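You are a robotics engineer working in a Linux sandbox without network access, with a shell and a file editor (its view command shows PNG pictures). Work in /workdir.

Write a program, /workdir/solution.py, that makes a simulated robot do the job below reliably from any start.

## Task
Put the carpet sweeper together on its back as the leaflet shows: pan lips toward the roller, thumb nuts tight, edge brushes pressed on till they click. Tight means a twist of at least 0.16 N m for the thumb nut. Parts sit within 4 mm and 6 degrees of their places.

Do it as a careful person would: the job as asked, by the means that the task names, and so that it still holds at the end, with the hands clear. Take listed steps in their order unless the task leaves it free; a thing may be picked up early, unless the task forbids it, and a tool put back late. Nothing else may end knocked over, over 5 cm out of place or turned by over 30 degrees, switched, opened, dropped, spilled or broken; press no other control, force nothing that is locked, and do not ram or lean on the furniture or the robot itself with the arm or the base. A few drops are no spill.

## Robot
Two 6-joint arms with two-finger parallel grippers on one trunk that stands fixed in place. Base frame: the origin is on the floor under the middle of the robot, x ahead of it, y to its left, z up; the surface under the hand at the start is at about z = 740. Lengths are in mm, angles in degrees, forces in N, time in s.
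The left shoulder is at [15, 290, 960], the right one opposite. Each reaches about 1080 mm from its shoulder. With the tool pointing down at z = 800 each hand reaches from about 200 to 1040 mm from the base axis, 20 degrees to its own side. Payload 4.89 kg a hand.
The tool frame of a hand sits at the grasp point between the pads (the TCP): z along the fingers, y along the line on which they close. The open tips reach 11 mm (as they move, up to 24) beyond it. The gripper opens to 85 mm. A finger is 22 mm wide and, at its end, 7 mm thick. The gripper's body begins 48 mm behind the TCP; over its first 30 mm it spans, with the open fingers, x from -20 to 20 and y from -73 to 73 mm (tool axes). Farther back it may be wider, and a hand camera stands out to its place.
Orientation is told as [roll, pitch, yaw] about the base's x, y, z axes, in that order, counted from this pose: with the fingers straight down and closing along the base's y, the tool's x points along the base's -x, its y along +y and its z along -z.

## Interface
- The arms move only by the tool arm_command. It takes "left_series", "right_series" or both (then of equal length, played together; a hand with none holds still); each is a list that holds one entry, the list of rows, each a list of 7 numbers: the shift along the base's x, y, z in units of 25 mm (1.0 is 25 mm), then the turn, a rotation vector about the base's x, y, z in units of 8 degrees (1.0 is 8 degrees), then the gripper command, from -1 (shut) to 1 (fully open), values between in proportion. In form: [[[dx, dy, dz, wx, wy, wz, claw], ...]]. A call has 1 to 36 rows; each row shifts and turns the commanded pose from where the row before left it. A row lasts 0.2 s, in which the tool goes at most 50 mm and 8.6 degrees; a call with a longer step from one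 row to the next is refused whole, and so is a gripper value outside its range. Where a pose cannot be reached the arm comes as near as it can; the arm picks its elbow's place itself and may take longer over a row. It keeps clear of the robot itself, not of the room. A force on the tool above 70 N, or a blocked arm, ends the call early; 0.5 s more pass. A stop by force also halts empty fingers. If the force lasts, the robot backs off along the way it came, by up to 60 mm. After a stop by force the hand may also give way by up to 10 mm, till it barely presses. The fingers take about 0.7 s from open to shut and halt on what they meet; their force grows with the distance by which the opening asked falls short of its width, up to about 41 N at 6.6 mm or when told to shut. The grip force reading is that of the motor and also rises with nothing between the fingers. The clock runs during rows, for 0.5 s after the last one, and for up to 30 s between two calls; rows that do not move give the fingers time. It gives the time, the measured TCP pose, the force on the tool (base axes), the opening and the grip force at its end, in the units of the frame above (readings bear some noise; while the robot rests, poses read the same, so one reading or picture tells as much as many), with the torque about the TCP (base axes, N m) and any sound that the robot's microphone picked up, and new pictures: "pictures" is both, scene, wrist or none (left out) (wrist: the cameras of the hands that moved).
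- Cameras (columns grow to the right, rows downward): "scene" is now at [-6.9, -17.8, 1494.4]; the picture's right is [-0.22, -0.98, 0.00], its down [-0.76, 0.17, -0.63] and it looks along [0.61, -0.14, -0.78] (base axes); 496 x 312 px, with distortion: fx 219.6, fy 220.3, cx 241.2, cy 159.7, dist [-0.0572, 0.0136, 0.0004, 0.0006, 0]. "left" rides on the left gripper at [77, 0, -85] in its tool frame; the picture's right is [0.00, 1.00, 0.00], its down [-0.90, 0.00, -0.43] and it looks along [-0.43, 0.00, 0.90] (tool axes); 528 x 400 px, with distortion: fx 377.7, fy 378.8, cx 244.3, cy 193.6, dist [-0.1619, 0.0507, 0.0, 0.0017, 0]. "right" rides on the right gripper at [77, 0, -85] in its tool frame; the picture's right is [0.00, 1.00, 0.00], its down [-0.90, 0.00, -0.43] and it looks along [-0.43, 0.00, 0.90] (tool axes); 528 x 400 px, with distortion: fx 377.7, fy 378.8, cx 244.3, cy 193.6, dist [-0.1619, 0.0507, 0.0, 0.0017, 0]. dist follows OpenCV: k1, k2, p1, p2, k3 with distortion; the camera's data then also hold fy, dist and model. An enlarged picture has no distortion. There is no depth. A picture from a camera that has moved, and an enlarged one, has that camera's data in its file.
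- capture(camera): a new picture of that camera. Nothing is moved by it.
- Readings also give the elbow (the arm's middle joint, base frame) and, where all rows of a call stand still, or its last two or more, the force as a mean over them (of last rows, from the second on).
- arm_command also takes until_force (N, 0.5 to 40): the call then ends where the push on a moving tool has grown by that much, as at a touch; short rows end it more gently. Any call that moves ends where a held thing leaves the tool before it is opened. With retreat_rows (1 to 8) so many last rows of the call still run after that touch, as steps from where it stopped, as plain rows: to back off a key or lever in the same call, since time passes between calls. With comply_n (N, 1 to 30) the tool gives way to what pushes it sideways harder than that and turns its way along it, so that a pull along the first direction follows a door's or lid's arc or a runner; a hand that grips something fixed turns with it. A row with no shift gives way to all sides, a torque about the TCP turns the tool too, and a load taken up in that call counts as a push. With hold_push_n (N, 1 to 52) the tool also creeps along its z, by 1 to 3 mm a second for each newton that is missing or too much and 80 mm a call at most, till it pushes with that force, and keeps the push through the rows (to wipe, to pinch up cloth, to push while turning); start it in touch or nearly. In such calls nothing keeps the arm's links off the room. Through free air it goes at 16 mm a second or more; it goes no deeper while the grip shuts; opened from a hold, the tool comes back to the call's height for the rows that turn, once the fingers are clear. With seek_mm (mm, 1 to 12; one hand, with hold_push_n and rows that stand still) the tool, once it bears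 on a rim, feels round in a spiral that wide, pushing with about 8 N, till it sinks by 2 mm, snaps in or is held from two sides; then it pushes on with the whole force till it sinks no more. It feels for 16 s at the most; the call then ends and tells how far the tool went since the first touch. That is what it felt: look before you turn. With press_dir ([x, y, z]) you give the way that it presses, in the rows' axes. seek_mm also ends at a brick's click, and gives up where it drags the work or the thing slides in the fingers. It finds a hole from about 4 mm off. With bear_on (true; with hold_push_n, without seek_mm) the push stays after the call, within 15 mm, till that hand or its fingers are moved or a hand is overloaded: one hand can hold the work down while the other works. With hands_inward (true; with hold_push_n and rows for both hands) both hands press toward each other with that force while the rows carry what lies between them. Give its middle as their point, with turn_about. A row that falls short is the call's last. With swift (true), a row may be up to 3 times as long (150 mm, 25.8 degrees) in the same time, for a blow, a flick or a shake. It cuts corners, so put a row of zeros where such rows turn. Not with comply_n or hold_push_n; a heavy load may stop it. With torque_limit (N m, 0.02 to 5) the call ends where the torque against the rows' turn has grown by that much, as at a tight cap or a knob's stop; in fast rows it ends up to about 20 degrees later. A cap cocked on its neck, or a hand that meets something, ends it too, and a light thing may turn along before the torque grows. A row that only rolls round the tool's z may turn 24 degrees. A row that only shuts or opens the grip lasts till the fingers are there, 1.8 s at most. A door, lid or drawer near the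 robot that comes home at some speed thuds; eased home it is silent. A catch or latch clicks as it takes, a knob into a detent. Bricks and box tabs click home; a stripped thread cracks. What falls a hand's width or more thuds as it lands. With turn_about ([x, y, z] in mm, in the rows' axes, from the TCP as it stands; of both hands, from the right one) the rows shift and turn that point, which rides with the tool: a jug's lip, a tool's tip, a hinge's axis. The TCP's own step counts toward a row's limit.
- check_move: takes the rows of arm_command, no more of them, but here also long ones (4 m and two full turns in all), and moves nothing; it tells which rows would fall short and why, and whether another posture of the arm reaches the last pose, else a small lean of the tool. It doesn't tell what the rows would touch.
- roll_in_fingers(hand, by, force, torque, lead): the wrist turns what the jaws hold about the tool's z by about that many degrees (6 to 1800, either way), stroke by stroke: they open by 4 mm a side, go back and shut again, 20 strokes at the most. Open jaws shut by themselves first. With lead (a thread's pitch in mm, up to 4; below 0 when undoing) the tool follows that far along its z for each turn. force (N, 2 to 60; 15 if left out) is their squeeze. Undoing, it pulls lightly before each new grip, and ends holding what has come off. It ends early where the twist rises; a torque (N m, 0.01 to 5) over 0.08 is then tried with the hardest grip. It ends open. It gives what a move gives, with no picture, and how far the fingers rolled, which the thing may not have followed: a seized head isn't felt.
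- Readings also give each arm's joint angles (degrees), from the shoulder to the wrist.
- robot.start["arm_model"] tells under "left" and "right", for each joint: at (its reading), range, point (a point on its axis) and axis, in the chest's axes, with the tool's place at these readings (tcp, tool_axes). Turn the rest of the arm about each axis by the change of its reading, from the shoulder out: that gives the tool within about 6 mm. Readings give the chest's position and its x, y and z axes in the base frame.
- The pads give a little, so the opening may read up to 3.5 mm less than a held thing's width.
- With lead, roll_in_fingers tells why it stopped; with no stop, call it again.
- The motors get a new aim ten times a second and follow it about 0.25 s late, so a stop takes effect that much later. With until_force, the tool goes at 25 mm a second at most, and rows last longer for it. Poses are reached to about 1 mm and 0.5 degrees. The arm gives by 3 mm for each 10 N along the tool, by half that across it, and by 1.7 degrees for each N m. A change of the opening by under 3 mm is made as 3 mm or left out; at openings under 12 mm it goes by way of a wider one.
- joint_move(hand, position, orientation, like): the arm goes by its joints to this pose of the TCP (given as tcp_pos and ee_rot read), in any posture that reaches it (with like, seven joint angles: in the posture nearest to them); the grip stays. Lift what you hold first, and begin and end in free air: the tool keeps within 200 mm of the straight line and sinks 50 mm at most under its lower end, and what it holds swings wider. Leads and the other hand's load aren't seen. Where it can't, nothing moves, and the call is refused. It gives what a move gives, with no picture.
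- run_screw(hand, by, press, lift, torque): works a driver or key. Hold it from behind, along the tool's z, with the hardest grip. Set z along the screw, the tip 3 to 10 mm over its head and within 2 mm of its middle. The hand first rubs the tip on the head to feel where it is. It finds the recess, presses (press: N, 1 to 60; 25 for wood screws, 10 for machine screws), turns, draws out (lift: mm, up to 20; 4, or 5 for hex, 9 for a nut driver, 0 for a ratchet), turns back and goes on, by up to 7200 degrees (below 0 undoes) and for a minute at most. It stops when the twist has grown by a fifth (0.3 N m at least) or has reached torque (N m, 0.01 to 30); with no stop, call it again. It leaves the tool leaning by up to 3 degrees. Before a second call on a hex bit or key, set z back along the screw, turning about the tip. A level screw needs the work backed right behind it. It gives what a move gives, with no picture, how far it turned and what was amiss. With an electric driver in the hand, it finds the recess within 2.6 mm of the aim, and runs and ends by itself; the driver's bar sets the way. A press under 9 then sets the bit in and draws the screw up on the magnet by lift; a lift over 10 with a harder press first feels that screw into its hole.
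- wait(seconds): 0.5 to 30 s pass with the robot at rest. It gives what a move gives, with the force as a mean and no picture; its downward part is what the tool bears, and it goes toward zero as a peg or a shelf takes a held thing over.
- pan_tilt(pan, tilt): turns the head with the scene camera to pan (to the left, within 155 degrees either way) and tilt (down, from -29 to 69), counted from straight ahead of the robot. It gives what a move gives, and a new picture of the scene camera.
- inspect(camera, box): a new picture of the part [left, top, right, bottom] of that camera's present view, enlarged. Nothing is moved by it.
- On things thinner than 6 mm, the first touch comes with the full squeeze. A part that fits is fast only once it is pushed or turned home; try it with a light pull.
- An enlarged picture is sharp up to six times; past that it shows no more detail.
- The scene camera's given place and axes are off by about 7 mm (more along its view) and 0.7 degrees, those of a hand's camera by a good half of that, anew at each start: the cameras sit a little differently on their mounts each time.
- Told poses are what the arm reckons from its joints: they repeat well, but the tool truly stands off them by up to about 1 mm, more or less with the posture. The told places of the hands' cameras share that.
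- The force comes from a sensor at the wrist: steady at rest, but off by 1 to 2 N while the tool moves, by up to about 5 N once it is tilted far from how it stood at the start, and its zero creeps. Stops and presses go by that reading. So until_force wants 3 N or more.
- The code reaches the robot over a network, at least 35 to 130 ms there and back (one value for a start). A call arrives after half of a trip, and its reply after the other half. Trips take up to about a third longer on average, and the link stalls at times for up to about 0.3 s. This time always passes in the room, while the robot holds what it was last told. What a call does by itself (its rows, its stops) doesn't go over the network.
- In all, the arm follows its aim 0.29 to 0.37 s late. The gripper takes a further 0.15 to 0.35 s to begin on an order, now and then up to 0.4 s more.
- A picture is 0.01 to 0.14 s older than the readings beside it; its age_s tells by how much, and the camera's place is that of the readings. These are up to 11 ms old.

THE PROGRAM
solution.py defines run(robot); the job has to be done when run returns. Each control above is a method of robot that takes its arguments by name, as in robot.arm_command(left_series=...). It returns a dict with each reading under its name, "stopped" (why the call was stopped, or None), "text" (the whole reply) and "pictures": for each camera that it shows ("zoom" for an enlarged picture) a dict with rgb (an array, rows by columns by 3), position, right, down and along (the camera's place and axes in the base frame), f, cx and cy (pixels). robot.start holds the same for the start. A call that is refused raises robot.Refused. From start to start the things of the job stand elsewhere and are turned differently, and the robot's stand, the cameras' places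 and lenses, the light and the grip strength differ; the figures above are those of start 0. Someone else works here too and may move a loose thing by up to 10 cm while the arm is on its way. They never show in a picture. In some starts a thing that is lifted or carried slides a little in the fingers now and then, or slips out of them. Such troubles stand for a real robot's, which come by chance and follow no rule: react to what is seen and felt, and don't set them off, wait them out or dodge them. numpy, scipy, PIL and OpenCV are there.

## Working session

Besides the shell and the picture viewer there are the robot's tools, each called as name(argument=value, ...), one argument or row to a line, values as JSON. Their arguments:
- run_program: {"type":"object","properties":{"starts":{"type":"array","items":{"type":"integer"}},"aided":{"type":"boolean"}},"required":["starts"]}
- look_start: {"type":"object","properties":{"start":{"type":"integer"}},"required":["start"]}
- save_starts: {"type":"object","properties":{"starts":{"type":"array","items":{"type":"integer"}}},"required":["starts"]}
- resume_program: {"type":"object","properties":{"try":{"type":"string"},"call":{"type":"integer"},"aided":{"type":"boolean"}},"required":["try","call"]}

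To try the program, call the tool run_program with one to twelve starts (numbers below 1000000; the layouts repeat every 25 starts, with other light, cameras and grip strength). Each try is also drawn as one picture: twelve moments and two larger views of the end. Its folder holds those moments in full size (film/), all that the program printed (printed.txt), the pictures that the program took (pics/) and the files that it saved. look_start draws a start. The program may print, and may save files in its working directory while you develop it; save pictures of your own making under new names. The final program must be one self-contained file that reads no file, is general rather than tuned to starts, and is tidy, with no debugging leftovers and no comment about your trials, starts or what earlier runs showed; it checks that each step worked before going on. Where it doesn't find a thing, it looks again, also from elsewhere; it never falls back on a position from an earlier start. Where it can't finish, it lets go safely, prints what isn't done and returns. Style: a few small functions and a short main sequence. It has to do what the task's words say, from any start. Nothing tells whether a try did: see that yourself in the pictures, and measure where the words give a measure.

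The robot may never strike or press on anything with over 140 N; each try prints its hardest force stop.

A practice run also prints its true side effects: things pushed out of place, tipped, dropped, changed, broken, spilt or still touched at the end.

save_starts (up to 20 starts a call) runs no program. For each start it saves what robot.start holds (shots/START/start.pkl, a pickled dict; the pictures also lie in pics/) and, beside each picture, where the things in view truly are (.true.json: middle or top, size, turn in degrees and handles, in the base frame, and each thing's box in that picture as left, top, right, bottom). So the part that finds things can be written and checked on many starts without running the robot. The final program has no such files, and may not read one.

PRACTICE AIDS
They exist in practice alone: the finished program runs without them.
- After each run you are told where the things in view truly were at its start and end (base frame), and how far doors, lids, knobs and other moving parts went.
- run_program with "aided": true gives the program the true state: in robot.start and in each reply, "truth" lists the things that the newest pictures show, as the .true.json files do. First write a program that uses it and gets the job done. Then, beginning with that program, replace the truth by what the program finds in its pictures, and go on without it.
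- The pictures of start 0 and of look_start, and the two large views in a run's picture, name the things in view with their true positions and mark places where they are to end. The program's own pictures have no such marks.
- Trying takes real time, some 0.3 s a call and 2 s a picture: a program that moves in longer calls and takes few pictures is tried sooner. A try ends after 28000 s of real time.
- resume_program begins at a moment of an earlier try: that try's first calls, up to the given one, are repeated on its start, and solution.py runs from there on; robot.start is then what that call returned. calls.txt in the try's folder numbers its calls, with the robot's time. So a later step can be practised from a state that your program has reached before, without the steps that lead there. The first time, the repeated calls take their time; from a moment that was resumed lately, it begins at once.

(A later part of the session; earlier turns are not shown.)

```bash
cd /workdir; cat dev/src/40* dev/src/50*
```

```text
# ---------------------------------------------------------------- the shell

RIM = dots(mirrored([
    [(93, 68, 0), (93, 125, 0)], [(0, 127.75, 0), (90, 127.75, 0)], [(76.3, 87, 0), (76.3, 120, 0)],
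    [(90.4, 35, 0), (90.4, 76, 0)],
    *([(x0, y, 0), (x1, y, 0)] for y in (80.3, 83.7, 122.35) for x0, x1 in ((7, 30), (44, 74)))]) - [0, 0, 0.5], 4.0)
COVERED_RIM = dots(mirrored([*rectangle(0, 93, 80.65, 125.35, 2.6)[:3], *rectangle(9.3, 62.5, 94.5, 111.5, 2.6)]), 3.0)
RIM_CORNERS = block((-93, 93), (-128, 128), (0,))
SHELL_SHIFTS = np.array([pose(x, y, yaw=yaw) for x, y, yaw in product(range(-39, 40, 3), range(-39, 40, 3), (-2, 0, 2))])


def rough_shell(view):
    """Pose of the shell in the view's frame, by matching its red shape from above, and how well that fits."""
    cell, low, high = 4.0, np.array([250, -600]), np.array([1100, 600])
    grid = np.stack(np.meshgrid(*(np.arange(a, b, cell) for a, b in zip(low, high)), indexing="ij"), -1)
    pixels = view.project(np.dstack([grid, np.full(grid.shape[:2], RIM_OVER_FLOOR - 8)]))
    redness = ((red(view)[view.index(pixels)] - 0.4) * view.shows(pixels)).astype(np.float32)
    around = np.stack(np.meshgrid(*[np.arange(-50, 51) * cell] * 2, [0], indexing="ij"), -1)[:, :, 0]
    found = []
    for yaw in range(-45, 46, 2):
        x, y, _ = abs(np.moveaxis(apply(pose(yaw=-yaw), around), -1, 0))
        inside = (x < 93) & (y < 128) | (abs(x - 44) < 14) & (y < 161)
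        border = (x < 125) & (y < 165) & ~inside
        score = cv2.filter2D(redness, -1, np.float32(inside / inside.sum() - border / border.sum()),
                             borderType=cv2.BORDER_CONSTANT)
        found.append((score.max(), yaw, grid.reshape(-1, 2)[score.argmax()]))
    score, yaw, middle = max(found, key=lambda match: match[0])
    return pose(*middle, RIM_OVER_FLOOR, yaw=yaw), score


def find_shell(robot):
    """The shell's rough pose in the base frame, from the head's camera; None if it is nowhere to be seen."""
    picture = robot.start["pictures"]["scene"]
    for pan, tilt in ((0, 50), (25, 50), (-25, 50), (0, 35), (None, None)):
        frame, score = rough_shell(View(picture, np.eye(4)))
        if score > 0.5:
            return frame
        if pan is not None:
            picture = robot.pan_tilt(pan=pan, tilt=tilt)["pictures"]["scene"]
    return None


def fit_shell(views, depth):
    """The share of the rim that fits, the shell's pose and how the camera sits on its hand.

    Both poses are changes to what the views were made with. The search starts with the camera moved
    by that depth along its view.
    """
    spread = np.array([15, 15, 0.7, 3, 4, 4, 7, 0.4, 0.4, 0.4])

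    def to_cameras(trial):
        return [inv(view.camera @ pose(*trial[4:])) @ pose(*trial[:3], yaw=trial[3]) for view in views]

    sparse, seen = [part[::3] for part in RIM], []
    for view in views:
        poses = pose(*-depth * view.camera[:3, 2]) @ SHELL_SHIFTS
        seen.append(apply(inv(view.camera) @ poses[edge_scores(view, sparse, poses).argmax()], RIM_CORNERS))

    def cost(trial):
        gaps = [apply(placed, RIM_CORNERS) - found for placed, found in zip(to_cameras(trial), seen)]
        return np.r_[np.ravel(gaps) / 3, trial / spread]

    guess = least_squares(cost, np.zeros(10), loss="cauchy").x
    best, share = fit_edges(views, to_cameras, lambda view, placed: RIM, guess, spread, (10, 8, 6, 6, 4, 4, 3, 2, 2))
    return share, pose(*best[:3], yaw=best[3]), pose(*best[4:])


def calibrate(hand):
    """Looks at the shell with the hand turned, lowered and leaning, to place both it and the camera."""
    side = SIDES[hand.side]
    stands = [pose(-75, 25 * side, 200), pose(-25, 45 * side, 160, yaw=90 * side), pose(-25, 45 * side, 160, yaw=-90 * side),
              pose(-40, 45 * side, 85), pose(-110, 30 * side, 110, pitch=-28), pose(-45, 45 * side, 170, pitch=14)]
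    for _ in range(3):
        views = []
        for stand in stands:
            hand.visit(stand)
            views.append(hand.zoom(block((-100, 100), (-135, 135), (0,))))
        share, shift, mount = max((fit_shell(views, depth) for depth in (-16, -8, 0, 8, 16)), key=first)
        if share > 0.48:
            hand.frame, hand.mount = hand.frame @ shift, mount
            return
        stands = [pose(-10, 15 * side, 25) @ stand for stand in stands]
    raise Failed("the shell's rim could not be made out")


def balance_colours(hand):
    """Takes the board's wood as the measure for this camera's colours."""
    hand.visit(pose(-200, 100 * SIDES[hand.side], 230))
    view = hand.look()
    pixels = view.project(block(np.arange(-225, -100, 8), np.arange(-390, 390, 8), (BOARD,)))
    hand.wood = np.median(view.smooth[view.index(pixels[view.shows(pixels)])], 0) + 3


def ground(points):
    """Height of the table, the board or the shell under these points."""
    x, y = points[..., 0], points[..., 1]
    return np.select([(abs(x) < 94) & (abs(y) < 129), (abs(x + 56) < 172.5) & (abs(y) < 420)], [0, BOARD], TABLE)


# ---------------------------------------------------------------- the parts

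@dataclass(eq=False)
class Kind:
    """A kind of part. Its own frame has its middle as the origin, and the jaws close on it along y."""
    name: str
    size: tuple             # half of its length, width and height, with the holder that it comes in
    faces: list             # (colour, corners of a convex body); the first is the mark by which it is found
    bodies: list            # convex bodies whose outlines show as edges
    rests: list             # (height of its middle over the ground, tilt) for each way in which it may lie
    freedom: tuple          # how far it may be from such a rest, in the six numbers of a pose
    grip_point: tuple
    width: float            # between the pads
    clearance: float        # by how much the jaws open to let go
    seats: list = ()
    entry: float = 0        # this far over its seat it may first meet the shell
    engaged: float = 0      # this far over its seat it is safely in
    evidence: float = 0.4   # share of its edges that has to show
    tolerance: float = 2.3  # mm by which a patch may differ from the mark
    screen: np.ndarray = None   # corners of bristles, which hide the bodies' edges
    stance: float = 0       # its tilt when it stands as it should
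    lean: float = 24        # how far the hand may lean at its seat
    shifts: tuple = (0,)    # how far along x from the grip point it may be taken
    holder: np.ndarray = None   # points of the holder that it leaves behind

    def __post_init__(self):
        self.colour, self.mark = self.faces[0]
        self.round = self.freedom[5] < 1

    def box(self, margin):
        return block(*((-half - margin, half + margin) for half in self.size))

    def solid(self, placed):
        """Points that fill the room which it takes up."""
        return apply(placed, block(*(np.linspace(-half, half, int(half / 3) + 2) for half in self.size)))


def along(axis, body):
    """A round body, turned from the z axis onto the x (0) or y (1) axis."""
    return np.roll(body, axis + 1, 1)


def plate(x, y, z):
    return block((-x, x), (-y, y), np.atleast_1d(z))


LIP = block((-75.5, 75.5), (17.3, 28), (20.2,))
PAN = Kind(
    "dust pan", (79, 28, 20), [(black, LIP), (pale, block((-75, 75), (-25, 15), (20,)))], [LIP, plate(78.7, 27.7, 19.7)],
    rests=[(20, 0)], freedom=(20, 20, 5, 6, 6, 10), grip_point=(0, 0, 8), width=56, clearance=8,
    seats=[pose(61.2, 0, -20, yaw=90), pose(-61.2, 0, -20, yaw=-90)], entry=40, engaged=12)
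CORE = along(0, lathe((9, -78), (9, 78)))
ROLLER = Kind(
    "brush roller", (112, 25, 25), [(yellow, CORE)],
    [CORE, *(along(0, lathe((8.4, 97.3 * end), (8.4, 109.2 * end))) for end in (1, -1))],
    rests=[(29, 0)], freedom=(20, 20, 5, 0.01, 3, 10), grip_point=(0, 0, 0), width=50, clearance=4,
    seats=[pose(0, 0, -10, yaw=90)], entry=22, engaged=12.5, evidence=0.3, tolerance=3.2,
    screen=along(0, lathe((25, -62), (25, 62))), shifts=(0, -30, 30), holder=block((-82, 82), np.r_[-12:13:6], np.r_[-28:9:6]))
WIPER = Kind(
    "wiper strip", (64, 9, 16), [(orange, plate(60, 1.5, (-2, 16)))], [plate(60, 1.5, 16)],
    rests=[(18, 0)], freedom=(20, 20, 3, 3, 2, 10), grip_point=(0, 0, 8), width=3, clearance=11,
    seats=[pose(95.2, 0, -2, yaw=90)], entry=18, engaged=12, evidence=0.5, shifts=(0, -25, 25, -45, 45),
    holder=block(np.r_[-66:67:6], (-8, 0, 8), (-18, -10, -2)))
STRIP = plate(60, 16, (-1.5, 1.5))
FLAT_WIPER = Kind(
    "wiper strip lying flat", (60, 16, 1.5), [(orange, STRIP)], [STRIP],
    rests=[(2, 0)], freedom=(20, 20, 3, 4, 2, 10), grip_point=(-40, 0, 0), width=32, clearance=12, shifts=(0, -12, 20, 40))
TYRE, TREAD = lathe((24.6, -6), (25.8, -4.8), (25.8, 4.8), (24.6, 6)), along(1, lathe((25, -5.3), (25, 5.3)))
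HUBS = [lathe((6.7, 6 * end), (6.7, 15.4 * end), (4, 18.1 * end)) for end in (1, -1)]
WHEEL = Kind(
    "wheel", (26, 26, 28), [(black, TREAD[TREAD[:, 2] > 4])], [along(1, body) for body in (TYRE, *HUBS)],
    rests=[(30, 0)], freedom=(20, 20, 4, 4, 0.01, 10), grip_point=(0, 0, 14), width=12, clearance=9,
    seats=[pose(x, y, -10) for y in (-103, 103) for x in (36, -36)], entry=19, engaged=7, evidence=0.3, tolerance=1.4,
    holder=block(np.r_[-12:13:6], (-20, 20), np.r_[-28:9:6]))
FALLEN_WHEEL = Kind(
    "fallen wheel", (26, 26, 26), [(cream, ring(19.5, 6)), (black, TYRE[TYRE[:, 0] < -20])], [TYRE, ring(19.5, 6)],
    rests=[(22, 0), (19.5, 36), (26, 90)], freedom=(20, 20, 5, 15, 15, 0.01), grip_point=(0, 0, 0), width=51.5, clearance=14,
    tolerance=1.4, stance=90)
PLATE = plate(93, 22.35, (-1.5, 1.5))
COVER = Kind(
    "axle cover", (93, 30, 6), [(blue, PLATE)],
    [PLATE, *(plate(x, y, 1.5) + [middle * end, 0, 0] for middle, x, y in ((35.9, 26.6, 8.5), (84, 3.4, 3.4)) for end in (1, -1))],
    rests=[(9, 0)], freedom=(20, 20, 6, 4, 4, 10), grip_point=(-42, 0, -1), width=44.7, clearance=7,
    seats=[pose(0, y, 1.5) for y in (-103, 103)], entry=13, engaged=8.5, shifts=(0, -18, -36),
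    holder=block((-72, 72), np.r_[-27:28:6], (-10, -2)))
KNURL = lathe((10.6, -6), (11.3, -5), (11.3, 5), (10.6, 6))
NUT = Kind(
    "thumb nut", (11.5, 11.5, 6), [(brass, KNURL)], [KNURL, ring(10.6, 6), ring(2.75, 6)],
    rests=[(6, 0), (11, 33), (11.5, 90)], freedom=(20, 20, 3, 15, 15, 0.01), grip_point=(0, 0, 0.5), width=22.5, clearance=9,
    seats=[pose(x, y, 9) for y in (-103, 103) for x in (84, -84)], entry=9.3, engaged=7.3, evidence=0.5, tolerance=0.95,
    shifts=(0, -3.5, 3.5, -7, 7))
BRUSH = Kind(
    "edge brush", (14.5, 14.5, 14), [(green, lathe((11, -14), (11, 0), (14.3, 13.5)))], [],
    rests=[(14, 0), (12.3, 81), (14, 180)], freedom=(20, 20, 3, 15, 15, 0.01), grip_point=(0, 0, -7), width=26, clearance=10,
    seats=[pose(x, y, 1.5, yaw=90) for x in (44, -44) for y in (-148, 148)], entry=11, engaged=6.5,
    screen=lathe((10, 0), (16, 14)), lean=0, shifts=(0, -3.5, 3.5, -7, 7))
LEAFLET = (PAN, ROLLER, WIPER, WHEEL, COVER, NUT, BRUSH)
POSTURES = {kind: [kind] for kind in LEAFLET} | {WIPER: [WIPER, FLAT_WIPER], WHEEL: [WHEEL, FALLEN_WHEEL]}


# ---------------------------------------------------------------- finding parts in pictures

def contours(mask):
    found, nesting = cv2.findContours(mask, cv2.RETR_CCOMP, cv2.CHAIN_APPROX_NONE)
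    return [contour[:, 0] for i, contour in enumerate(found) if nesting[0, i, 3] < 0]


def halves(blob, shape, radius):
    """The two discs' worth of a patch in which two round parts may have run together."""
    area = cv2.fillPoly(np.zeros(shape, np.uint8), [blob], 1)
    depth = cv2.distanceTransform(area, cv2.DIST_L2, 5)
    for _ in range(2):
        disc = cv2.circle(np.zeros_like(area), cv2.minMaxLoc(depth)[3], round(radius), 1, -1)
        depth[disc > 0] = 0
        yield from contours(area & disc)


def blobs(view, kind):
    """Outlines of the patches of the mark's colour that are not far too small for it."""
    scale = view.focal[0] / (view.camera[2, 3] - BOARD) * abs(view.camera[2, 2])
    mask = kind.colour(view).astype(np.uint8) * view.clear
    if kind.screen is not None:
        mask = cv2.morphologyEx(mask, cv2.MORPH_CLOSE, np.ones((int(5 * scale) | 1,) * 2, np.uint8))
    mask = cv2.morphologyEx(mask, cv2.MORPH_OPEN, np.ones((int(1.5 * scale) | 1,) * 2, np.uint8))
    found = [blob for grade in range(mask.max()) for blob in contours(np.uint8(mask > grade))]
    if kind.round:
        radius = norm(kind.mark, axis=1).max() * scale * 1.05
        found += [half for blob in found if 1.4 < cv2.minEnclosingCircle(blob)[1] / radius < 2.3
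                  for half in halves(blob, mask.shape, radius)]
    return [blob for blob in found if cv2.contourArea(blob) > 100 * scale ** 2]


def fit_mark(kind, sightings, guess, freedom):
    """Fits the mark's outline to a patch in each view; gives how many mm are left amiss, and the pose.

    A seventh number lets the patches be a little wider or narrower all round, as their colour fades out.
    """
    targets, spread = [], np.r_[freedom, 0.5]
    for view, blob in sightings:
        turns = np.radians(cv2.minAreaRect(blob)[2] + np.arange(0, 360, 15))
        ways = np.c_[np.cos(turns), np.sin(turns)]
        extents = blob @ ways.T
        whole = view.shows(blob[extents.argmax(0)] + 3 * ways, 1)
        targets.append((view, ways, extents.max(0) + 0.5, whole, norm(guess[:3, 3] - view.camera[:3, 3]) / view.focal[0]))

    def gaps(trial):
        corners = apply(guess @ pose(*trial[:6]), kind.mark)
        found = [(((view.project(corners) @ ways.T).max(0) - extent) * mm + trial[6], whole)
                 for view, ways, extent, whole, mm in targets]
        return np.concatenate([np.where(whole, gap, np.minimum(gap, 0) + 0.05 * gap) for gap, whole in found])

    best = least_squares(lambda trial: np.r_[gaps(trial), trial / spread], np.zeros(7), x_scale=spread, loss="soft_l1", max_nfev=12)
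    return np.sqrt(np.mean(best.fun ** 2)), guess @ pose(*best.x[:6])


def outline_of(kind):
    def outline(view, placed):
        def contour(corners):
            seen = view.pixels(apply(placed, corners)).astype(np.float32)
            return cv2.convexHull(seen, returnPoints=False)[:, 0], seen

        spacing = 4 * norm(placed[:3, 3]) / view.focal[0]
        points, directions = dots(np.vstack([loop(body[contour(body)[0]]) for body in kind.bodies]), spacing)
        if kind.screen is None:
            return points, directions
        order, seen = contour(kind.screen)
        free = np.array([cv2.pointPolygonTest(seen[order], pixel, False) < 0 for pixel in view.pixels(apply(placed, points))])
        return points[free], directions[free]
    return outline


def fit_outline(kind, views, guess, freedom):
    """Fits a part's edges near a guess; gives the share of them that were found there, and its pose."""
    scale = np.mean([view.focal[0] / norm(guess[:3, 3] - view.camera[:3, 3]) for view in views])
    best, share = fit_edges(views, lambda trial: [inv(view.camera) @ guess @ pose(*trial) for view in views],
                            outline_of(kind), np.zeros(6), freedom, np.maximum(np.array([2.5, 2.5, 1.3, 0.8]) * scale, 2))
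    return share, guess @ pose(*best)


def guesses(kind, view, blob):
    """The poses that a patch suggests; none if its size or its place is wrong."""
    middle, extent = kind.mark.mean(0), np.ptp(kind.mark, axis=0)
    for (height, tilt), level in product(kind.rests, (0, BOARD, TABLE)):
        centre, sides, yaw = cv2.minAreaRect(view.on_level(blob, level + height + middle[2])[:, :2].astype(np.float32))
        if (on_table(centre) and level in ground(ring(6, 0, 4)[:, :2] + centre)
                and 0.7 < max(sides) / extent.max() < 2 and min(sides) < 2 * np.median(extent) + 10):
            yaw += 90 * (sides[1] > sides[0])
            for turn in range(0, 360, 60) if tilt % 180 else (0, 180) if kind is PAN else (0,):
                yield pose(*centre, level + height, pitch=tilt, yaw=yaw + turn) @ pose(*-middle[:2])


def on_table(place):
    return -270 < place[0] < (175 if -190 < place[1] < 225 else 330) and abs(place[1]) < 520


def coverage(view, colour, corners):
    """How much of a body shows in that colour."""
    area = np.zeros_like(view.clear)
    view.fill(area, corners, 1)
    whole = cv2.contourArea(cv2.convexHull(view.project(corners).astype(np.float32)))
    return ((colour(view) > 0) * view.clear * area).sum() / max(area.sum(), whole, 1)


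def plausible(kind, views, placed):
    """Whether such a part could lie there, and its colours show there."""
    return (TABLE - 3 < placed[2, 3] < 50 and on_table(placed[:2, 3])
            and any(all(coverage(view, colour, apply(placed, corners)) > 0.45 for colour, corners in kind.faces) for view in views))


def nearest_patches(kind, views, patches, placed):
    sightings = []
    for view, some in zip(views, patches):
        pixel = view.project(apply(placed, kind.mark.mean(0)))
        sightings += [(view, blob) for blob in sorted(some, key=lambda blob: norm(blob.mean(0) - pixel))[:1]]
    return sightings


def find_parts(kind, views, near=None):
    """(mm amiss, pose) for each way in which the views may show a part of this kind, the best match first."""
    patches = [blobs(view, kind) for view in views]
    found = []
    for blob in patches[0]:
        found += [fit_mark(kind, [(views[0], blob)] + nearest_patches(kind, views[1:], patches[1:], start), start, kind.freedom)
                  for start in guesses(kind, views[0], blob) if near is None or apart(start, near) < 45]
    return sorted(((amiss, placed) for amiss, placed in found if amiss < kind.tolerance and plausible(kind, views[:1], placed)), key=first)


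def nudged(kind, views, guess, shifts):
    """The guess, moved by the one of these shifts that lays its outline best on the pictures' edges."""
    poses = guess @ shifts
    return poses[np.argmax(sum(edge_scores(view, outline_of(kind)(view, inv(view.camera) @ guess), poses) for view in views))]


def refine(kind, views, guesses, freedom):
    """(misfit, exact pose) for each of the guesses near which the views show such a part."""
    if kind.bodies:
        fits = [fit_outline(kind, views, guess, freedom) for guess in guesses]
        return [(1 - share, placed) for share, placed in fits if share > kind.evidence]
    patches = [blobs(view, kind) for view in views]
    fits = [fit_mark(kind, nearest_patches(kind, views, patches, guess), guess, freedom) for guess in guesses if all(patches)]
    return [(amiss, placed) for amiss, placed in fits if amiss < kind.tolerance]


def bristly(views, placed):
    """Whether the upper end of a standing brush is speckled, as the bristles are and the hub is not."""
    points = lathe((6, 0), (8, 0)) + apply(placed, [0, 0, BRUSH.size[2] * np.sign(placed[2, 2])])
    return np.mean([np.median(abs(np.diff(view.lightness[view.index(view.project(points))]))) for view in views]) > 0.11


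NUDGES = np.array([pose(x, y, z, yaw=yaw) for x, y, z, yaw in product(np.arange(-9, 10, 1.5), np.arange(-4.5, 5, 1.5), (-3, 0, 3), (-1.5, 0, 1.5))])


def recognise(kind, views, rough):
    """(misfit, exact pose) for each way in which these close views show such a part about there."""
    found = [placed for _, placed in find_parts(kind, views, near=rough)]
    if not found and kind.bodies:
        found = [placed for view in views for _, placed in find_parts(kind, [view], near=rough)]
        found = [nudged(kind, views, placed, NUDGES) for placed in found or [rough]]
    if kind is NUT:
        found = [placed @ pose(roll=180 * (tilt(placed) > 90)) for placed in found]
    if kind is BRUSH:
        found = [placed for placed in found if abs(placed[2, 2]) < 0.8 or bristly(views, placed) == (placed[2, 2] > 0)]
    return [(misfit, placed) for misfit, placed in refine(kind, views, found, kind.freedom) if plausible(kind, views, placed)]
```

```bash
cd /workdir; cat dev/src/60* dev/src/70*
```

```text
# ---------------------------------------------------------------- what lies where

SURVEY = [("left", pose(0, 290, 230)), ("left", pose(-200, 220, 230)), ("left", pose(-60, 20, 200)),
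          ("right", pose(-200, -20, 230)), ("right", pose(-200, -240, 230)), ("right", pose(0, -290, 230))]
FIXTURES = [block(np.linspace(-99, 99, 34), np.linspace(-129, 129, 44), np.linspace(BOARD, 0, 8)),
            block(np.r_[-58:-29:7, 30:59:7], np.r_[-161:-128:8, 129:162:8], (-20, -12)),
            apply(pose(179, pitch=30), block((0,), np.r_[-180:220:8], np.r_[-60:220:8]))]


class Bench:
    """The two hands, and what is known of the things before them."""

    def __init__(self, robot, frame):
        self.hands = {side: Hand(robot, side, frame) for side in SIDES}
        self.hand = None
        self.loose = {posture: [] for postures in POSTURES.values() for posture in postures}
        self.fitted = {kind: [] for kind in LEAFLET}
        self.obstacles, self.misses = list(FIXTURES), []
        self.surveys = 0

    def use(self, side):
        """Hands the work to one arm, and takes the other out of the way."""
        for hand in self.hands.values():
            if hand.side != side:
                hand.park()
        self.hand = self.hands[side]
        return self.hand

    def is_fitted(self, posture, placed):
        return any(apart(placed, seat) < 18 for kind in LEAFLET if posture in POSTURES[kind] for seat in self.fitted[kind])

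    def note(self, posture, placed):
        """Puts a loose part on the list, unless it is known already."""
        if not self.is_fitted(posture, placed) and all(apart(placed, other) > (21 if posture.round else 30) for other in self.loose[posture]):
            self.loose[posture].append(placed)

    def blank(self, views, kinds):
        """Takes the fitted parts of these kinds out of the views."""
        for view, kind in product(views, kinds):
            for seat in self.fitted[kind]:
                view.fill(view.clear, apply(seat, 1.15 * kind.mark if kind.round else kind.box(1)), 0)
        return views

    def survey(self, postures):
        """Looks over the whole board for loose parts, from other places each time."""
        shift = (pose(), pose(50, 70, 10), pose(90, -70, 0), pose(-20, 130, -20), pose(-30, -130, -20))[self.surveys % 5]
        self.surveys += 1
        views = []
        for side, stand in SURVEY[::SIDES[self.hand.side]]:
            self.use(side).visit(shift @ stand)
            views.append(self.hand.look())
        self.blank(views, (ROLLER, WIPER, postures[0]))
        for posture in postures:
            found = [(amiss + apart(placed, view.camera) / 300, placed) for view in views for amiss, placed in find_parts(posture, [view])]
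            earlier, self.loose[posture] = self.loose[posture], []
            for placed in [placed for _, placed in sorted(found, key=first)] + earlier:
                self.note(posture, placed)

    def clutter(self, but=None):
        """A tree of points on everything that a hand has to keep clear of."""
        others = [posture.solid(placed) for posture, some in self.loose.items() for placed in some if but is None or apart(placed, but) > 18]
        return cKDTree(np.vstack(self.obstacles + others))


def look_closely(hand, kind, placed, swing=28):
    """Two enlarged views of a place, from either side of it."""
    length, heading = 2 * kind.size[0], 0 if kind.round else wrap(numbers(placed)[5], 180)
    views = []
    for turn in sorted(np.clip([heading - swing, heading + swing], -120, 120), key=lambda yaw: abs(yaw - numbers(hand.pose())[5])):
        hand.visit(pose(*placed[:2, 3], max(placed[2, 3], BOARD), yaw=turn) @ pose(min(0, 62 - length / 2), 0, max(85, 0.56 * length)))
        views.append(hand.zoom(apply(placed, kind.box(18))))
    return views


def follow_shell(bench):
    """Looks whether the board with the shell has been pushed, and moves the hands' frames along with it."""
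    edges, views = COVERED_RIM if len(bench.fitted[COVER]) == 2 else RIM, []
    for yaw in (-30, 30):
        bench.hand.visit(pose(yaw=yaw) @ pose(-60, 0, 170))
        views.append(bench.hand.zoom(1.1 * RIM_CORNERS))
    guess = SHELL_SHIFTS[np.argmax(sum(edge_scores(view, edges, SHELL_SHIFTS) for view in views))]
    (x, y, yaw), share = fit_edges(views, lambda trial: [inv(view.camera) @ guess @ pose(*trial[:2], yaw=trial[2]) for view in views],
                                   lambda view, placed: edges, np.zeros(3), (20, 20, 10), (6, 4, 3, 2, 2))
    shift = guess @ pose(x, y, yaw=yaw)
    if share > 0.33 and norm(apply(shift, RIM_CORNERS) - RIM_CORNERS, axis=1).max() > 1.8:
        for hand in bench.hands.values():
            hand.frame = hand.frame @ shift


def examine(bench, kind, posture, rough):
    """Looks closely where a part was seen; gives its exact pose in terms of each of its postures, if it is there."""
    views = bench.blank(look_closely(bench.hand, posture, rough), [kind] * kind.round)
    fits = [(misfit - 0.15 * (posture is kind), posture, placed) for posture in POSTURES[kind]
            for misfit, placed in recognise(posture, views, rough) if not bench.is_fitted(kind, placed)]
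    if not fits:
        return []
    _, posture, placed = min(fits, key=first)
    if posture is FALLEN_WHEEL:
        return [at_rest(posture, placed) @ pose(pitch=-90) @ pose(yaw=-90), placed]
    if kind is WIPER:
        return [placed, min(placed @ pose(roll=90), placed @ pose(roll=-90), key=tilt)][::1 if posture is kind else -1]
    return [placed]


def at_rest(kind, placed):
    """The pose without the small tilt that is only noise; a round part's x axis is laid along its tilt."""
    if not kind.round:
        return placed if tilt(placed) > (9 if kind is FLAT_WIPER else 2.5) else pose(*placed[:3, 3], yaw=numbers(placed)[5])
    if abs(wrap(tilt(placed), 180)) < 13:
        return pose(*placed[:3, 3], pitch=180 * (tilt(placed) > 90))
    return pose(*placed[:3, 3], pitch=tilt(placed), yaw=bearing(placed[:3, 2]))


def in_seat(kind, placed, seat):
    """Whether a part lies in its seat; a nut or a brush may still stand high on its pin."""
    x, y, z, _, _, yaw = numbers(inv(seat) @ placed)
    if kind.round:
        return np.hypot(x, y) < 6 and -4 < z < 8.5 and tilt(placed) < 15
    return norm([x, y, z]) < 3.7 and max(tilt(placed), abs(wrap(yaw, 360 if kind is PAN else 180))) < 5


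def seen_at(bench, kind, seat):
    """The pose of the part in or by this seat, after a second look if it is not plainly in it; None if there is none."""
    for swing in (28, 50):
        views = look_closely(bench.hand, kind, seat, swing)
        fits = [fit for fit in refine(kind, views, [seat], kind.freedom) if plausible(kind, views, fit[1])]
        fits = [fit for fit in fits + recognise(kind, views, seat) if apart(fit[1], seat) < 18]
        _, placed = min(fits, key=first, default=(None, None))
        if placed is not None and in_seat(kind, placed, seat):
            break
    return placed


# ---------------------------------------------------------------- choosing a grip

@dataclass
class Plan:
    cost: float
    hand: Hand
    kind: Kind
    part: np.ndarray
    grasp: np.ndarray = None    # the hand's pose in the part's frame
    seat: np.ndarray = None     # None if the part has to be set down or handed over first


def cheapest(plans):
    return min(plans, key=lambda plan: plan.cost)


def awkwardness(hand, target):
    """A price for a pose of the hand; infinite where the arm's reach, its wrist or its camera rule it out."""
    if tilt(target) > 60 or hand.base()[2] + hand.forearm_end(target)[1] < RIM_OVER_FLOOR + 75:
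        return np.inf
    roll, pitch, yaw = numbers(target)[3:]
    if abs(yaw) > 121 or not -25 < pitch < 49:
        return np.inf
    before = target @ pose(z=36)
    slack = min(hand.slack(target), hand.slack(pose(z=TRAVEL_HEIGHT - before[2, 3]) @ before))
    room = min(hand.room(target), hand.room(before))
    if slack < 10 or room < 2:
        return np.inf
    return 0.5 * (max(0, 60 - slack) + max(0, 20 - room) + abs(roll)) + 0.05 * abs(yaw) - 0.01 * slack


def crowding(clutter, target, opening):
    """A price for how near the open fingers and the camera come to other things."""
    gap, tip = opening / 2, -tip_reach(opening)
    finger = np.vstack([block((-11, 0, 11), (gap, gap + 7, gap + 13), tip + np.r_[3:40:9]), block((-16, 16), (gap, gap + 25), (tip + 45,))])
    body = np.vstack([finger, finger * [1, -1, 1], block((-100, -70, -35, 0, 35), (-35, 0, 35), (65, 95)),
                      block((-40, 40), (-40, 40), (130, 170))])
    room = clutter.query(apply(target, body), distance_upper_bound=20)[0]
    return 6 * max(0, 12 - room.min()) + 5 * np.maximum(0, 5 - room).sum()


def grasps(kind, part):
    """Grips that keep the finger tips off the ground: (price, spin about the part's z, lean, hand pose)."""
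    spins = range(0, 360, 30) if kind.round and tilt(part) % 180 == 0 else (0, 180)
    leans = range(-180, 180, 12) if kind.round and tilt(part) else (0, 12, -12, 24, -24)
    tips = block(np.linspace(-11.5, 11.5, 7), np.outer((1, -1), kind.width / 2 + np.array([1, 13])).ravel(), (-tip_reach(kind.width),))
    margin = min(1.5, part[2, 3] - ground(part[:3, 3]) - 1.8)
    for spin, lean, shift in product(spins, leans, kind.shifts):
        point = pose(*kind.grip_point, pitch=lean)
        grasp = pose(yaw=spin) @ (point @ pose(shift) if kind.round else pose(shift) @ point) @ pose(z=tip_reach(kind.width) - 4)
        corners = apply(part @ grasp, tips)
        lift = max(0, np.max(ground(corners) + margin - corners[:, 2]))
        if lift < 7:
            yield 22 * abs(shift) / kind.size[0] + 10 * lift, spin, lean, inv(part) @ pose(z=lift) @ part @ grasp


def upright(kind, grasp):
    """The hand's pose about the part's middle that stands it up as far as the wrist allows, and the tilt that is left."""
    up = inv(grasp)[:3, :3] @ pose(pitch=kind.stance)[2, :3]
    pitch = -np.degrees(np.arctan2(up[0], up[2]))
    reached = np.clip(pitch, -24, 46)
    return pose(pitch=reached) @ pose(*-inv(grasp)[:3, 3]), abs(pitch - reached)


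def plan_for(hands, clutter, kind, part, seat):
    """The cheapest way for one of the hands to bring this part to this seat."""
    part = at_rest(kind, part)
    plans = [Plan(np.inf, max(hands, key=lambda hand: hand.slack(pose(*part[:3, 3]))), kind, part)]
    for (price, spin, lean, grasp), hand in product(grasps(kind, part), hands):
        cost = price + awkwardness(hand, part @ grasp)
        if cost < np.inf:
            cost += crowding(clutter, part @ grasp, kind.width + 12)
            plans.append(Plan(cost + 120 + 0.1 * abs(lean) + 4 * upright(kind, grasp)[1], hand, kind, part, grasp))
            if kind.seats and abs(lean) <= kind.lean:
                for turned in [seat] if kind is PAN else [seat @ pose(yaw=turn - spin) for turn in (0, 180)]:
                    swing = abs(bearing((turned @ grasp)[:, 0]) - bearing((part @ grasp)[:, 0]))
                    direct = cost + 0.7 * abs(lean) + 0.02 * swing + awkwardness(hand, turned @ grasp)
                    plans.append(Plan(direct, hand, kind, part, grasp, turned))
    return cheapest(plans)


def handiest(bench, kind, seat):
    """Takes the loose part of this kind off the list that is easiest to fetch; any that lies by the seat comes first."""
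    options, wanted = [], len(kind.seats) - len(bench.fitted[kind])
    for posture in POSTURES[kind]:
        for index, rough in enumerate(bench.loose[posture]):
            plan = plan_for(bench.hands.values(), bench.clutter(but=rough), posture, rough, seat)
            options.append(((apart(rough, seat) > 35, index >= wanted, plan.cost), plan, index))
    _, plan, index = min(options, key=first)
    del bench.loose[plan.kind][index]
    return plan


def next_plan(bench, kind, seat):
    """Finds a part for the seat and plans its way there; None if it turns out to lie in the seat already."""
    for round_ in range(6):
        if round_:
            bench.survey(POSTURES[kind])
        while any(bench.loose[posture] for posture in POSTURES[kind]):
            rough = handiest(bench, kind, seat)
            bench.use(rough.hand.side)
            poses = examine(bench, kind, rough.kind, rough.part)
            if not poses:
                continue
            if in_seat(kind, poses[0], seat):
                return None
            clutter = bench.clutter(but=poses[0])
            same, best = (cheapest(plan_for(hands, clutter, posture, part, seat) for posture, part in zip(POSTURES[kind], poses))
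                          for hands in ([bench.hand], bench.hands.values()))
            if best.cost < np.inf or round_ > 1:
                return same if same.cost < best.cost + 30 else best
    raise Failed(f"no {kind.name} was found that the hands can take")
```

```bash
cd /workdir; cat dev/src/80*; cat dev/x1.py; cat dev/sub.py; cat dev/f.sh; cat dev/lg.sh
```

```text
# ---------------------------------------------------------------- handling

SEARCH = np.vstack([ring(1.2 * step, 0, max(1, 6 * step)) for step in range(4)])
THREAD_PITCH, NUT_TORQUE = 0.8, 0.25


def check_hold(hand, kind):
    if abs(hand.width() - kind.width) > min(5, kind.width / 2):
        raise Mishap(f"the {kind.name} is not between the fingers")


def take(bench, plan):
    hand, kind, target = plan.hand, plan.kind, plan.part @ plan.grasp
    hand.opening = kind.width + 12
    before = target @ pose(z=36)
    hand.travel(pose(z=max(0, 50 - before[2, 3])) @ before)
    if not ((tilt(target) < 8 or hand.feel(before)) and hand.feel(target)):
        bench.obstacles.append(apply(hand.pose(), np.vstack(finger_bodies(hand.opening)[:2])))
        raise Mishap("something is in the fingers' way")
    if kind is FLAT_WIPER and not hand.feel(pose(z=-9) @ target):
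        hand.move(hand.pose() @ pose(z=tip_reach(kind.width) - tip_reach(hand.opening)))
    hand.grip(0)
    check_hold(hand, kind)


def let_go(hand, clearance=10):
    """Opens the jaws a little and draws the hand back along its fingers."""
    if hand.opening == 0 and hand.width() > 1.5:
        hand.grip(hand.width() + clearance)
    hand.move(hand.pose() @ pose(z=40), step=12)


def come_free(hand):
    """After a mishap: puts down whatever the hand still holds, and draws it clear."""
    with suppress(Mishap):
        if hand.opening == 0 and hand.grip(0) > 1.5:
            hand.feel(pose(z=TABLE - hand.pose()[2, 3]) @ hand.pose())
    with suppress(Mishap):
        if not hand.parked:
            let_go(hand)


def pose_in_hand(hand, kind, held):
    """Where the part is in the hand by a picture, since it may have slid along the pads."""
    if kind in (WIPER, ROLLER, BRUSH):
        return held
    view = hand.zoom(apply(hand.pose() @ held, kind.box(8)))
    spin = pose(yaw=-numbers(held)[5]) if kind.round else np.eye(4)
    guess = hand.pose() @ held @ spin
    for _, placed in refine(kind, [view], [guess], np.minimum(kind.freedom, (4, 1, 3, 0.5, 4, 0.5))):
        return held @ spin @ pose(*numbers(inv(guess) @ placed) * [1, 0, 1, 0, 1, 0]) @ inv(spin)
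    return held


def lower(hand, kind, seat, held, height):
    """Lowers the part from that height over a seat till it touches; gives how high it is then."""
    target = seat @ inv(held)
    hand.move(pose(z=height) @ target, step=10)
    hand.feel(pose(z=-1.5) @ target)
    check_hold(hand, kind)
    return (hand.pose() @ held)[2, 3] - seat[2, 3]


def ease_home(hand):
    """A strip that has caught with one end dips into the slot with the other: slides it till that meets the slot's end."""
    hand.feel(pose(z=-9) @ hand.pose(), force=10, step=2)
    start = pose(z=2.5) @ hand.pose()
    hand.move(start)
    for way in (1, -1):
        if not hand.move(pose(y=10 * way) @ start, step=1.2, until_force=4):
            hand.feel(pose(0, -3.2 * way, -14) @ hand.pose(), force=10, step=2)
            return


def insert(hand, kind, seat, held):
    """Lowers the part into its seat, and feels around for it where it catches; True once it is in.

    A part with a hole is first set on its pin off centre, which tells just how low it hangs in the fingers.
    """
    height = kind.entry + 6
    if kind.round:
        beside = pose(*5.5 * hand.pose()[:3, 1]) @ seat
        error = np.clip(lower(hand, kind, beside, held, height + 3) - kind.entry, -4, 9)
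        seat, height = pose(z=error) @ seat, kind.entry
    for offset in SEARCH:
        height = lower(hand, kind, pose(*offset) @ seat, held, height + 3)
        if height < kind.engaged:
            if kind is WIPER and height > 4:
                ease_home(hand)
            return True
    return False


def set_down(bench, kind, held):
    """Stands the part on a free spot of the board that both hands can reach."""
    hand, clutter, (grip, _) = bench.hand, bench.clutter(), upright(kind, inv(held))
    options = []
    for x, y, yaw in product(range(-195, 100, 25), range(-350, 351, 25), (0, 90, -90)):
        spot = pose(x, y, BOARD + kind.size[2], yaw=yaw)
        room = clutter.query(kind.solid(spot)[::5], distance_upper_bound=50)[0].min()
        if room > 6 and np.all(ground(apply(spot, kind.box(15))) == BOARD):
            cost = 3 * max(0, 32 - room) + 0.03 * apart(spot, hand.pose()) + awkwardness(hand, spot @ grip)
            cost += crowding(clutter, spot @ grip, kind.width + 20)
            options.append((cost + sum(min(awkwardness(other, spot), 60) for other in bench.hands.values()), spot))
    for _, spot in sorted(options, key=first)[:40:8]:
        hand.travel(pose(z=45) @ spot @ grip)
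        hand.feel(pose(z=-6) @ spot @ grip, force=4)
        if (hand.pose() @ held)[2, 3] < spot[2, 3] + 8:
            break
    bench.note(kind, hand.pose() @ held)
    let_go(hand)


def hand_over(bench, held, seat):
    """Passes a strip that was picked up by its edges to the other hand, which takes it by its faces."""
    giver, taker = sorted(bench.hands.values(), key=lambda hand: hand is not bench.hand)
    middle, roll = pose(-150, 0, 45), 45 * SIDES[giver.side]
    giver.travel(middle @ pose(roll=-roll) @ pose(*-held[:3, 3]))
    fingers = cKDTree(apply(giver.pose(), block(np.r_[-24:25:4], np.r_[-50:51:5], np.r_[-45:50:5])))
    plan = plan_for([taker], fingers, WIPER, middle @ pose(roll=roll), seat)
    take(bench, plan)
    let_go(giver, FLAT_WIPER.clearance)
    bench.use(taker.side)
    return plan


def drag_out(bench, kind, part):
    """Sets the shut finger tips on a part that they cannot get round, and slides it toward free room."""
    hand, clutter = bench.hand, bench.clutter(but=part)

    def room(way):
        points = np.vstack([kind.solid(part) + way * share for share in (0.3, 0.6, 1)])
        return np.minimum(clutter.query(points)[0], 25).mean() * on_table(part[:3, 3] + 1.7 * way)

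    way = max(ring(60, 0, 16), key=room)
    hand.opening = 0
    hand.travel(pose(*part[:2, 3], kind.solid(part)[:, 2].max() + 60))
    hand.feel(pose(*part[:2, 3], TABLE))
    hand.move(pose(z=-1.5) @ hand.pose())
    hand.move(pose(*way[:2], -1.5) @ hand.pose(), step=4, until_force=9)
    bench.misses.clear()
    raise Mishap(f"the {kind.name} had to be moved first")


def pick_up(bench, plan):
    hand = bench.use(plan.hand.side)
    if plan.grasp is None or sum(apart(missed, plan.part) < 25 for missed in bench.misses) > 1:
        drag_out(bench, plan.kind, plan.part)
    bench.misses.append(plan.part)
    take(bench, plan)
    bench.misses.pop()
    if plan.kind.holder is not None and abs(wrap(numbers(plan.part)[5], 90)) < 3:
        bench.obstacles.append(apply(plan.part, plan.kind.holder))
    hand.move(pose(z=45) @ hand.pose(), step=12)
    check_hold(hand, plan.kind)


def bring(bench, plan, seat):
    """Picks the part up and puts it in its seat (True), or down where it can be gripped better (False)."""
    pick_up(bench, plan)
    if plan.kind is FLAT_WIPER:
        plan = hand_over(bench, inv(plan.grasp), seat)
    hand, kind, held = plan.hand, plan.kind, inv(plan.grasp)
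    if plan.seat is not None:
        hand.travel(pose(z=kind.entry + 22) @ plan.seat @ plan.grasp)
        check_hold(hand, kind)
        held = pose_in_hand(hand, kind, held)
        if insert(hand, kind, plan.seat, held):
            let_go(hand, kind.clearance)
            return True
    set_down(bench, kind, held)
    if plan.seat is not None:
        raise Mishap(f"the {kind.name} does not go into its seat")
    return False


def touch(hand, x, y, top):
    """Sets the shut finger tips on what stands there; gives how far over that height they met it."""
    target = pose(x, y, top + tip_reach(0))
    hand.opening = 0
    hand.travel(pose(z=20) @ target)
    hand.feel(pose(z=-7) @ target)
    return hand.pose()[2, 3] - target[2, 3]


def touch_cover(hand, side):
    return touch(hand, 0, 116 * side, 3)


def surround(hand, kind, placed):
    """Sets the open jaws round a part that stands on its pin."""
    target = placed @ pose(z=kind.grip_point[2] + tip_reach(kind.width) - 4)
    hand.opening = kind.width + kind.clearance
    hand.travel(pose(z=30) @ target)
    if not hand.feel(target):
        raise Mishap(f"the fingers do not go round the {kind.name}")
    return target


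def screw_on(bench, nut, seat):
    """Runs the nut down its stud till it takes the full torque, and feels that it is down on the cover."""
    hand = min(bench.hands.values(), key=lambda hand: awkwardness(hand, seat) + 30 * (hand is not bench.hand))
    bench.use(hand.side)
    high = np.clip(nut[2, 3] - seat[2, 3], 1, 6)
    lowest = surround(hand, NUT, pose(*nut[:2, 3], seat[2, 3] + high))[2, 3] - high + 1
    for _ in range(5):
        if hand.roll(1800, force=15, torque=NUT_TORQUE, lead=THREAD_PITCH):
            let_go(hand)
            if abs(touch(hand, *seat[:2, 3], seat[2, 3] + NUT.size[2]) - touch_cover(hand, np.sign(seat[1, 3]))) < 1.3:
                return
            break
        hand.move(pose(*nut[:2, 3], max(hand.pose()[2, 3], lowest)))
    raise Mishap("the nut is not tight on the cover")


def ease_off(hand):
    hand.command([np.zeros(6)] * 3, hold_push_n=2)
    let_go(hand)


def press(hand, lowest):
    """Pushes down harder and harder till there is a click or the hand sinks under that height, and lets go."""
    for force in range(20, 53, 8):
        if not hand.clicked and hand.pose()[2, 3] > lowest:
            hand.command([np.zeros(6)] * 5, hold_push_n=force)
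    ease_off(hand)


def press_on(bench, brush, seat):
    """One hand presses the brush down till it clicks; the other bears on the far cover, or the shell would tip.

    A grip softens the blow as the brush goes home, so the finger tips are only used where the grip slips.
    """
    holder, presser = sorted(bench.hands.values(), key=lambda hand: SIDES[hand.side] * seat[1, 3])
    touch_cover(holder, SIDES[holder.side])
    holder.command([np.zeros(6)] * 6, hold_push_n=20, bear_on=True)
    target = surround(presser, BRUSH, pose(*brush[:2, 3], seat[2, 3] + 6, yaw=-90 * SIDES[presser.side]))
    presser.grip(0)
    check_hold(presser, BRUSH)
    press(presser, target[2, 3] - 5)
    if not presser.clicked:
        touch(presser, *seat[:2, 3], seat[2, 3] + BRUSH.size[2])
        press(presser, presser.pose()[2, 3] - 10)
    ease_off(holder)
    if not presser.clicked:
        raise Mishap("the brush did not click")


def secure(bench, kind, seat):
    """Sees that the part is in its seat, and fastens it if it needs that."""
    placed = seen_at(bench, kind, seat)
    if placed is None or not in_seat(kind, placed, seat):
        raise Mishap(f"the {kind.name} is not in its seat")
    if kind is NUT:
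        screw_on(bench, placed, seat)
    elif kind is BRUSH and not any(hand.clicked for hand in bench.hands.values()):
        press_on(bench, placed, seat)
    bench.fitted[kind].append(seat)
    bench.obstacles.append(kind.solid(seat))


def fit_part(bench, kind, seat):
    for hand in bench.hands.values():
        hand.clicked = False
    for _ in range(12):
        try:
            plan = next_plan(bench, kind, seat)
            if plan is None or bring(bench, plan, seat):
                return secure(bench, kind, seat)
        except Mishap:
            if apart(bench.hand.pose(), seat) < 150 or kind is BRUSH:
                bench.note(kind, seat)
            for hand in bench.hands.values():
                come_free(hand)
            with suppress(Mishap):
                follow_shell(bench)
                bench.survey(POSTURES[kind])
    raise Failed(f"a {kind.name} could not be fitted")


# ---------------------------------------------------------------- the job

def assemble(bench):
    for side in ("right", "left"):
        calibrate(bench.use(side))
        balance_colours(bench.hand)
    bench.survey(LEAFLET)
    for kind in LEAFLET:
        for seat in kind.seats:
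            fit_part(bench, kind, seat)
        for posture in POSTURES[kind]:
            bench.loose[posture].clear()


def run(robot):
    frame = find_shell(robot)
    if frame is None:
        print("Nothing is done: the sweeper's shell was not found.")
        return
    bench = Bench(robot, frame)
    try:
        assemble(bench)
        print("The sweeper is put together.")
    except (Failed, Mishap, robot.Refused) as trouble:
        missing = {kind.name: len(kind.seats) - len(bench.fitted[kind]) for kind in LEAFLET}
        print(f"Stopped, as {trouble}. Not fitted:", ", ".join(f"{count} x {name}" for name, count in missing.items() if count))
    for step, hand in product((come_free, Hand.park), bench.hands.values()):
        with suppress(Mishap, robot.Refused):
            step(hand)
def _run(robot):
    r=robot.arm_command(right_series=[[[0,0,0,0,0,0,1]]],left_series=[[[0,0,0,0,0,0,1]]],pictures='both'); robot.start={**robot.start,**r}
    b=resumed(robot); h=b.hand; P=pose(-141.4,-231.4,-42.1,yaw=90)
    def tl(): h.look(); return TRUTH(FLAT_WIPER,P)
    for x,over in ((-40,2),(-40,3),(-40,4),(-50,1),(-50,2.5),(-50,3.5),(-30,5)):
        ps=examine(b,WIPER,FLAT_WIPER,P); Q=ps[1]; P=pose(*Q[:2,3],-42.5,yaw=wrap(numbers(Q)[5]+90,180)-90)
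        s=-np.sign(Q[:3,2]@P[:3,1])
        T=P@pose(x,s*(6+over),21.7); h.opening=44; h.travel(pose(z=70)@T); h.feel(pose(z=-6)@T); LOG('TRY',x,over,s,tilt(Q),'touch',h.pose()[:3,3],h.width(),tl())
        T=pose(z=-1.5)@h.pose(); h.move(T); LOG('   pressed',h.pose()[:3,3],tl())
        try:
            for w in (36,30,24,18):
                h.opening=w; h.move(T@pose(y=-s*(44-w)/2,z=max(0,30-w)*.3),until_force=40); LOG('   grip',w,h.pose()[:3,3],h.width(),h.read('wrist_force'),tl() if w==30 else '')
            h.grip(0)
            h.move(pose(z=25)@h.pose(),step=8); LOG('   lifted',h.width())
            h.look(); LOG(TRUTH(FLAT_WIPER,h.pose()@pose(-x)))
            h.move(pose(-140,-225,25,yaw=-90)@pose(x)); h.feel(pose(z=-40)@h.pose())
        except Mishap: pass
        with suppress(Mishap): h.grip(60)
        with suppress(Mishap): h.move(pose(z=50)@h.pose())
def sub(f,a,b):
    import glob
    f=glob.glob(f'/workdir/dev/src/{f}*.py')[0] if f.isdigit() else f
    s=open(f).read(); assert a in s,(f,a); open(f,'w').write(s.replace(a,b,1))
#!/bin/bash
/workdir/dev/lg.sh $1 | grep -v -e refine -e follow_sh -e "test drop" -e survey -e '\* . touch' -e in_hand -e insert -e took -e fit_shell -e ' touch -\?[0-9]' | grep -v -e '> () $' | sed -e 's/fallen wheel/FW/g; s/wiper strip lying flat/FLAT/g; s/wiper strip/W/g; s/\],\[[^]]*\])/])/; s/examine/ex/; s/something is in the fingers. way/INWAY/; s/\.[0-9]\b//g; s/,part\[[^]]*\]//; s/,seat\[[^]]*\]/,S/; s/axle cover/cover/; s/edge brush/brush/; s/dust pan/pan/; s/thumb nut/nut/' | cut -c1-150
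#!/bin/bash
sed -e 's/  */ /g' runs/$1/log.txt
```

```bash
cd /workdir; ls shots | head -30; ls shots/0 shots/0/pics; cat dev/m.py; python3 -c "
import cv2,numpy as np,glob
ims=[cv2.imread(glob.glob(f'shots/{i}/pics/*scene*.png')[0]) for i in range(12)]
cv2.imwrite('dev/v.png',np.vstack([np.hstack(ims[i:i+3]) for i in range(0,12,3)]))"
```

```text
0
1
10
11
12
13
14
15
16
17
18
19
2
3
4
5
6
7
8
9
shots/0:
pics
start.pkl

shots/0/pics:
000_left.json
000_left.png
000_left.true.json
000_right.json
000_right.png
000_right.true.json
000_scene.json
000_scene.png
000_scene.true.json
#!/usr/bin/env python3
"""montage: m.py dir cols scale name...  -> dev/v.png (pictures turned by 180 deg with -r)"""
import sys,cv2,numpy as np
a=sys.argv[1:]; rot=False
if a[0]=='-r': rot=True; a=a[1:]
d,c,sc=a[0],int(a[1]),float(a[2]); ims=[]
for n in a[3:]:
    im=cv2.imread(f'{d}/{n}' + ('' if n.endswith('.png') else '.png'))
    if rot: im=im[::-1,::-1]
    im=cv2.resize(im,(int(528*sc),int(400*sc)),interpolation=cv2.INTER_CUBIC if sc>=1 else cv2.INTER_AREA)
    cv2.putText(im,n.split('/')[-1],(3,14),0,0.5,(0,255,255),1); ims.append(im)
while len(ims)%c: ims.append(np.zeros_like(ims[0]))
cv2.imwrite('/workdir/dev/v.png',np.vstack([np.hstack(ims[i:i+c]) for i in range(0,len(ims),c)]))
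```

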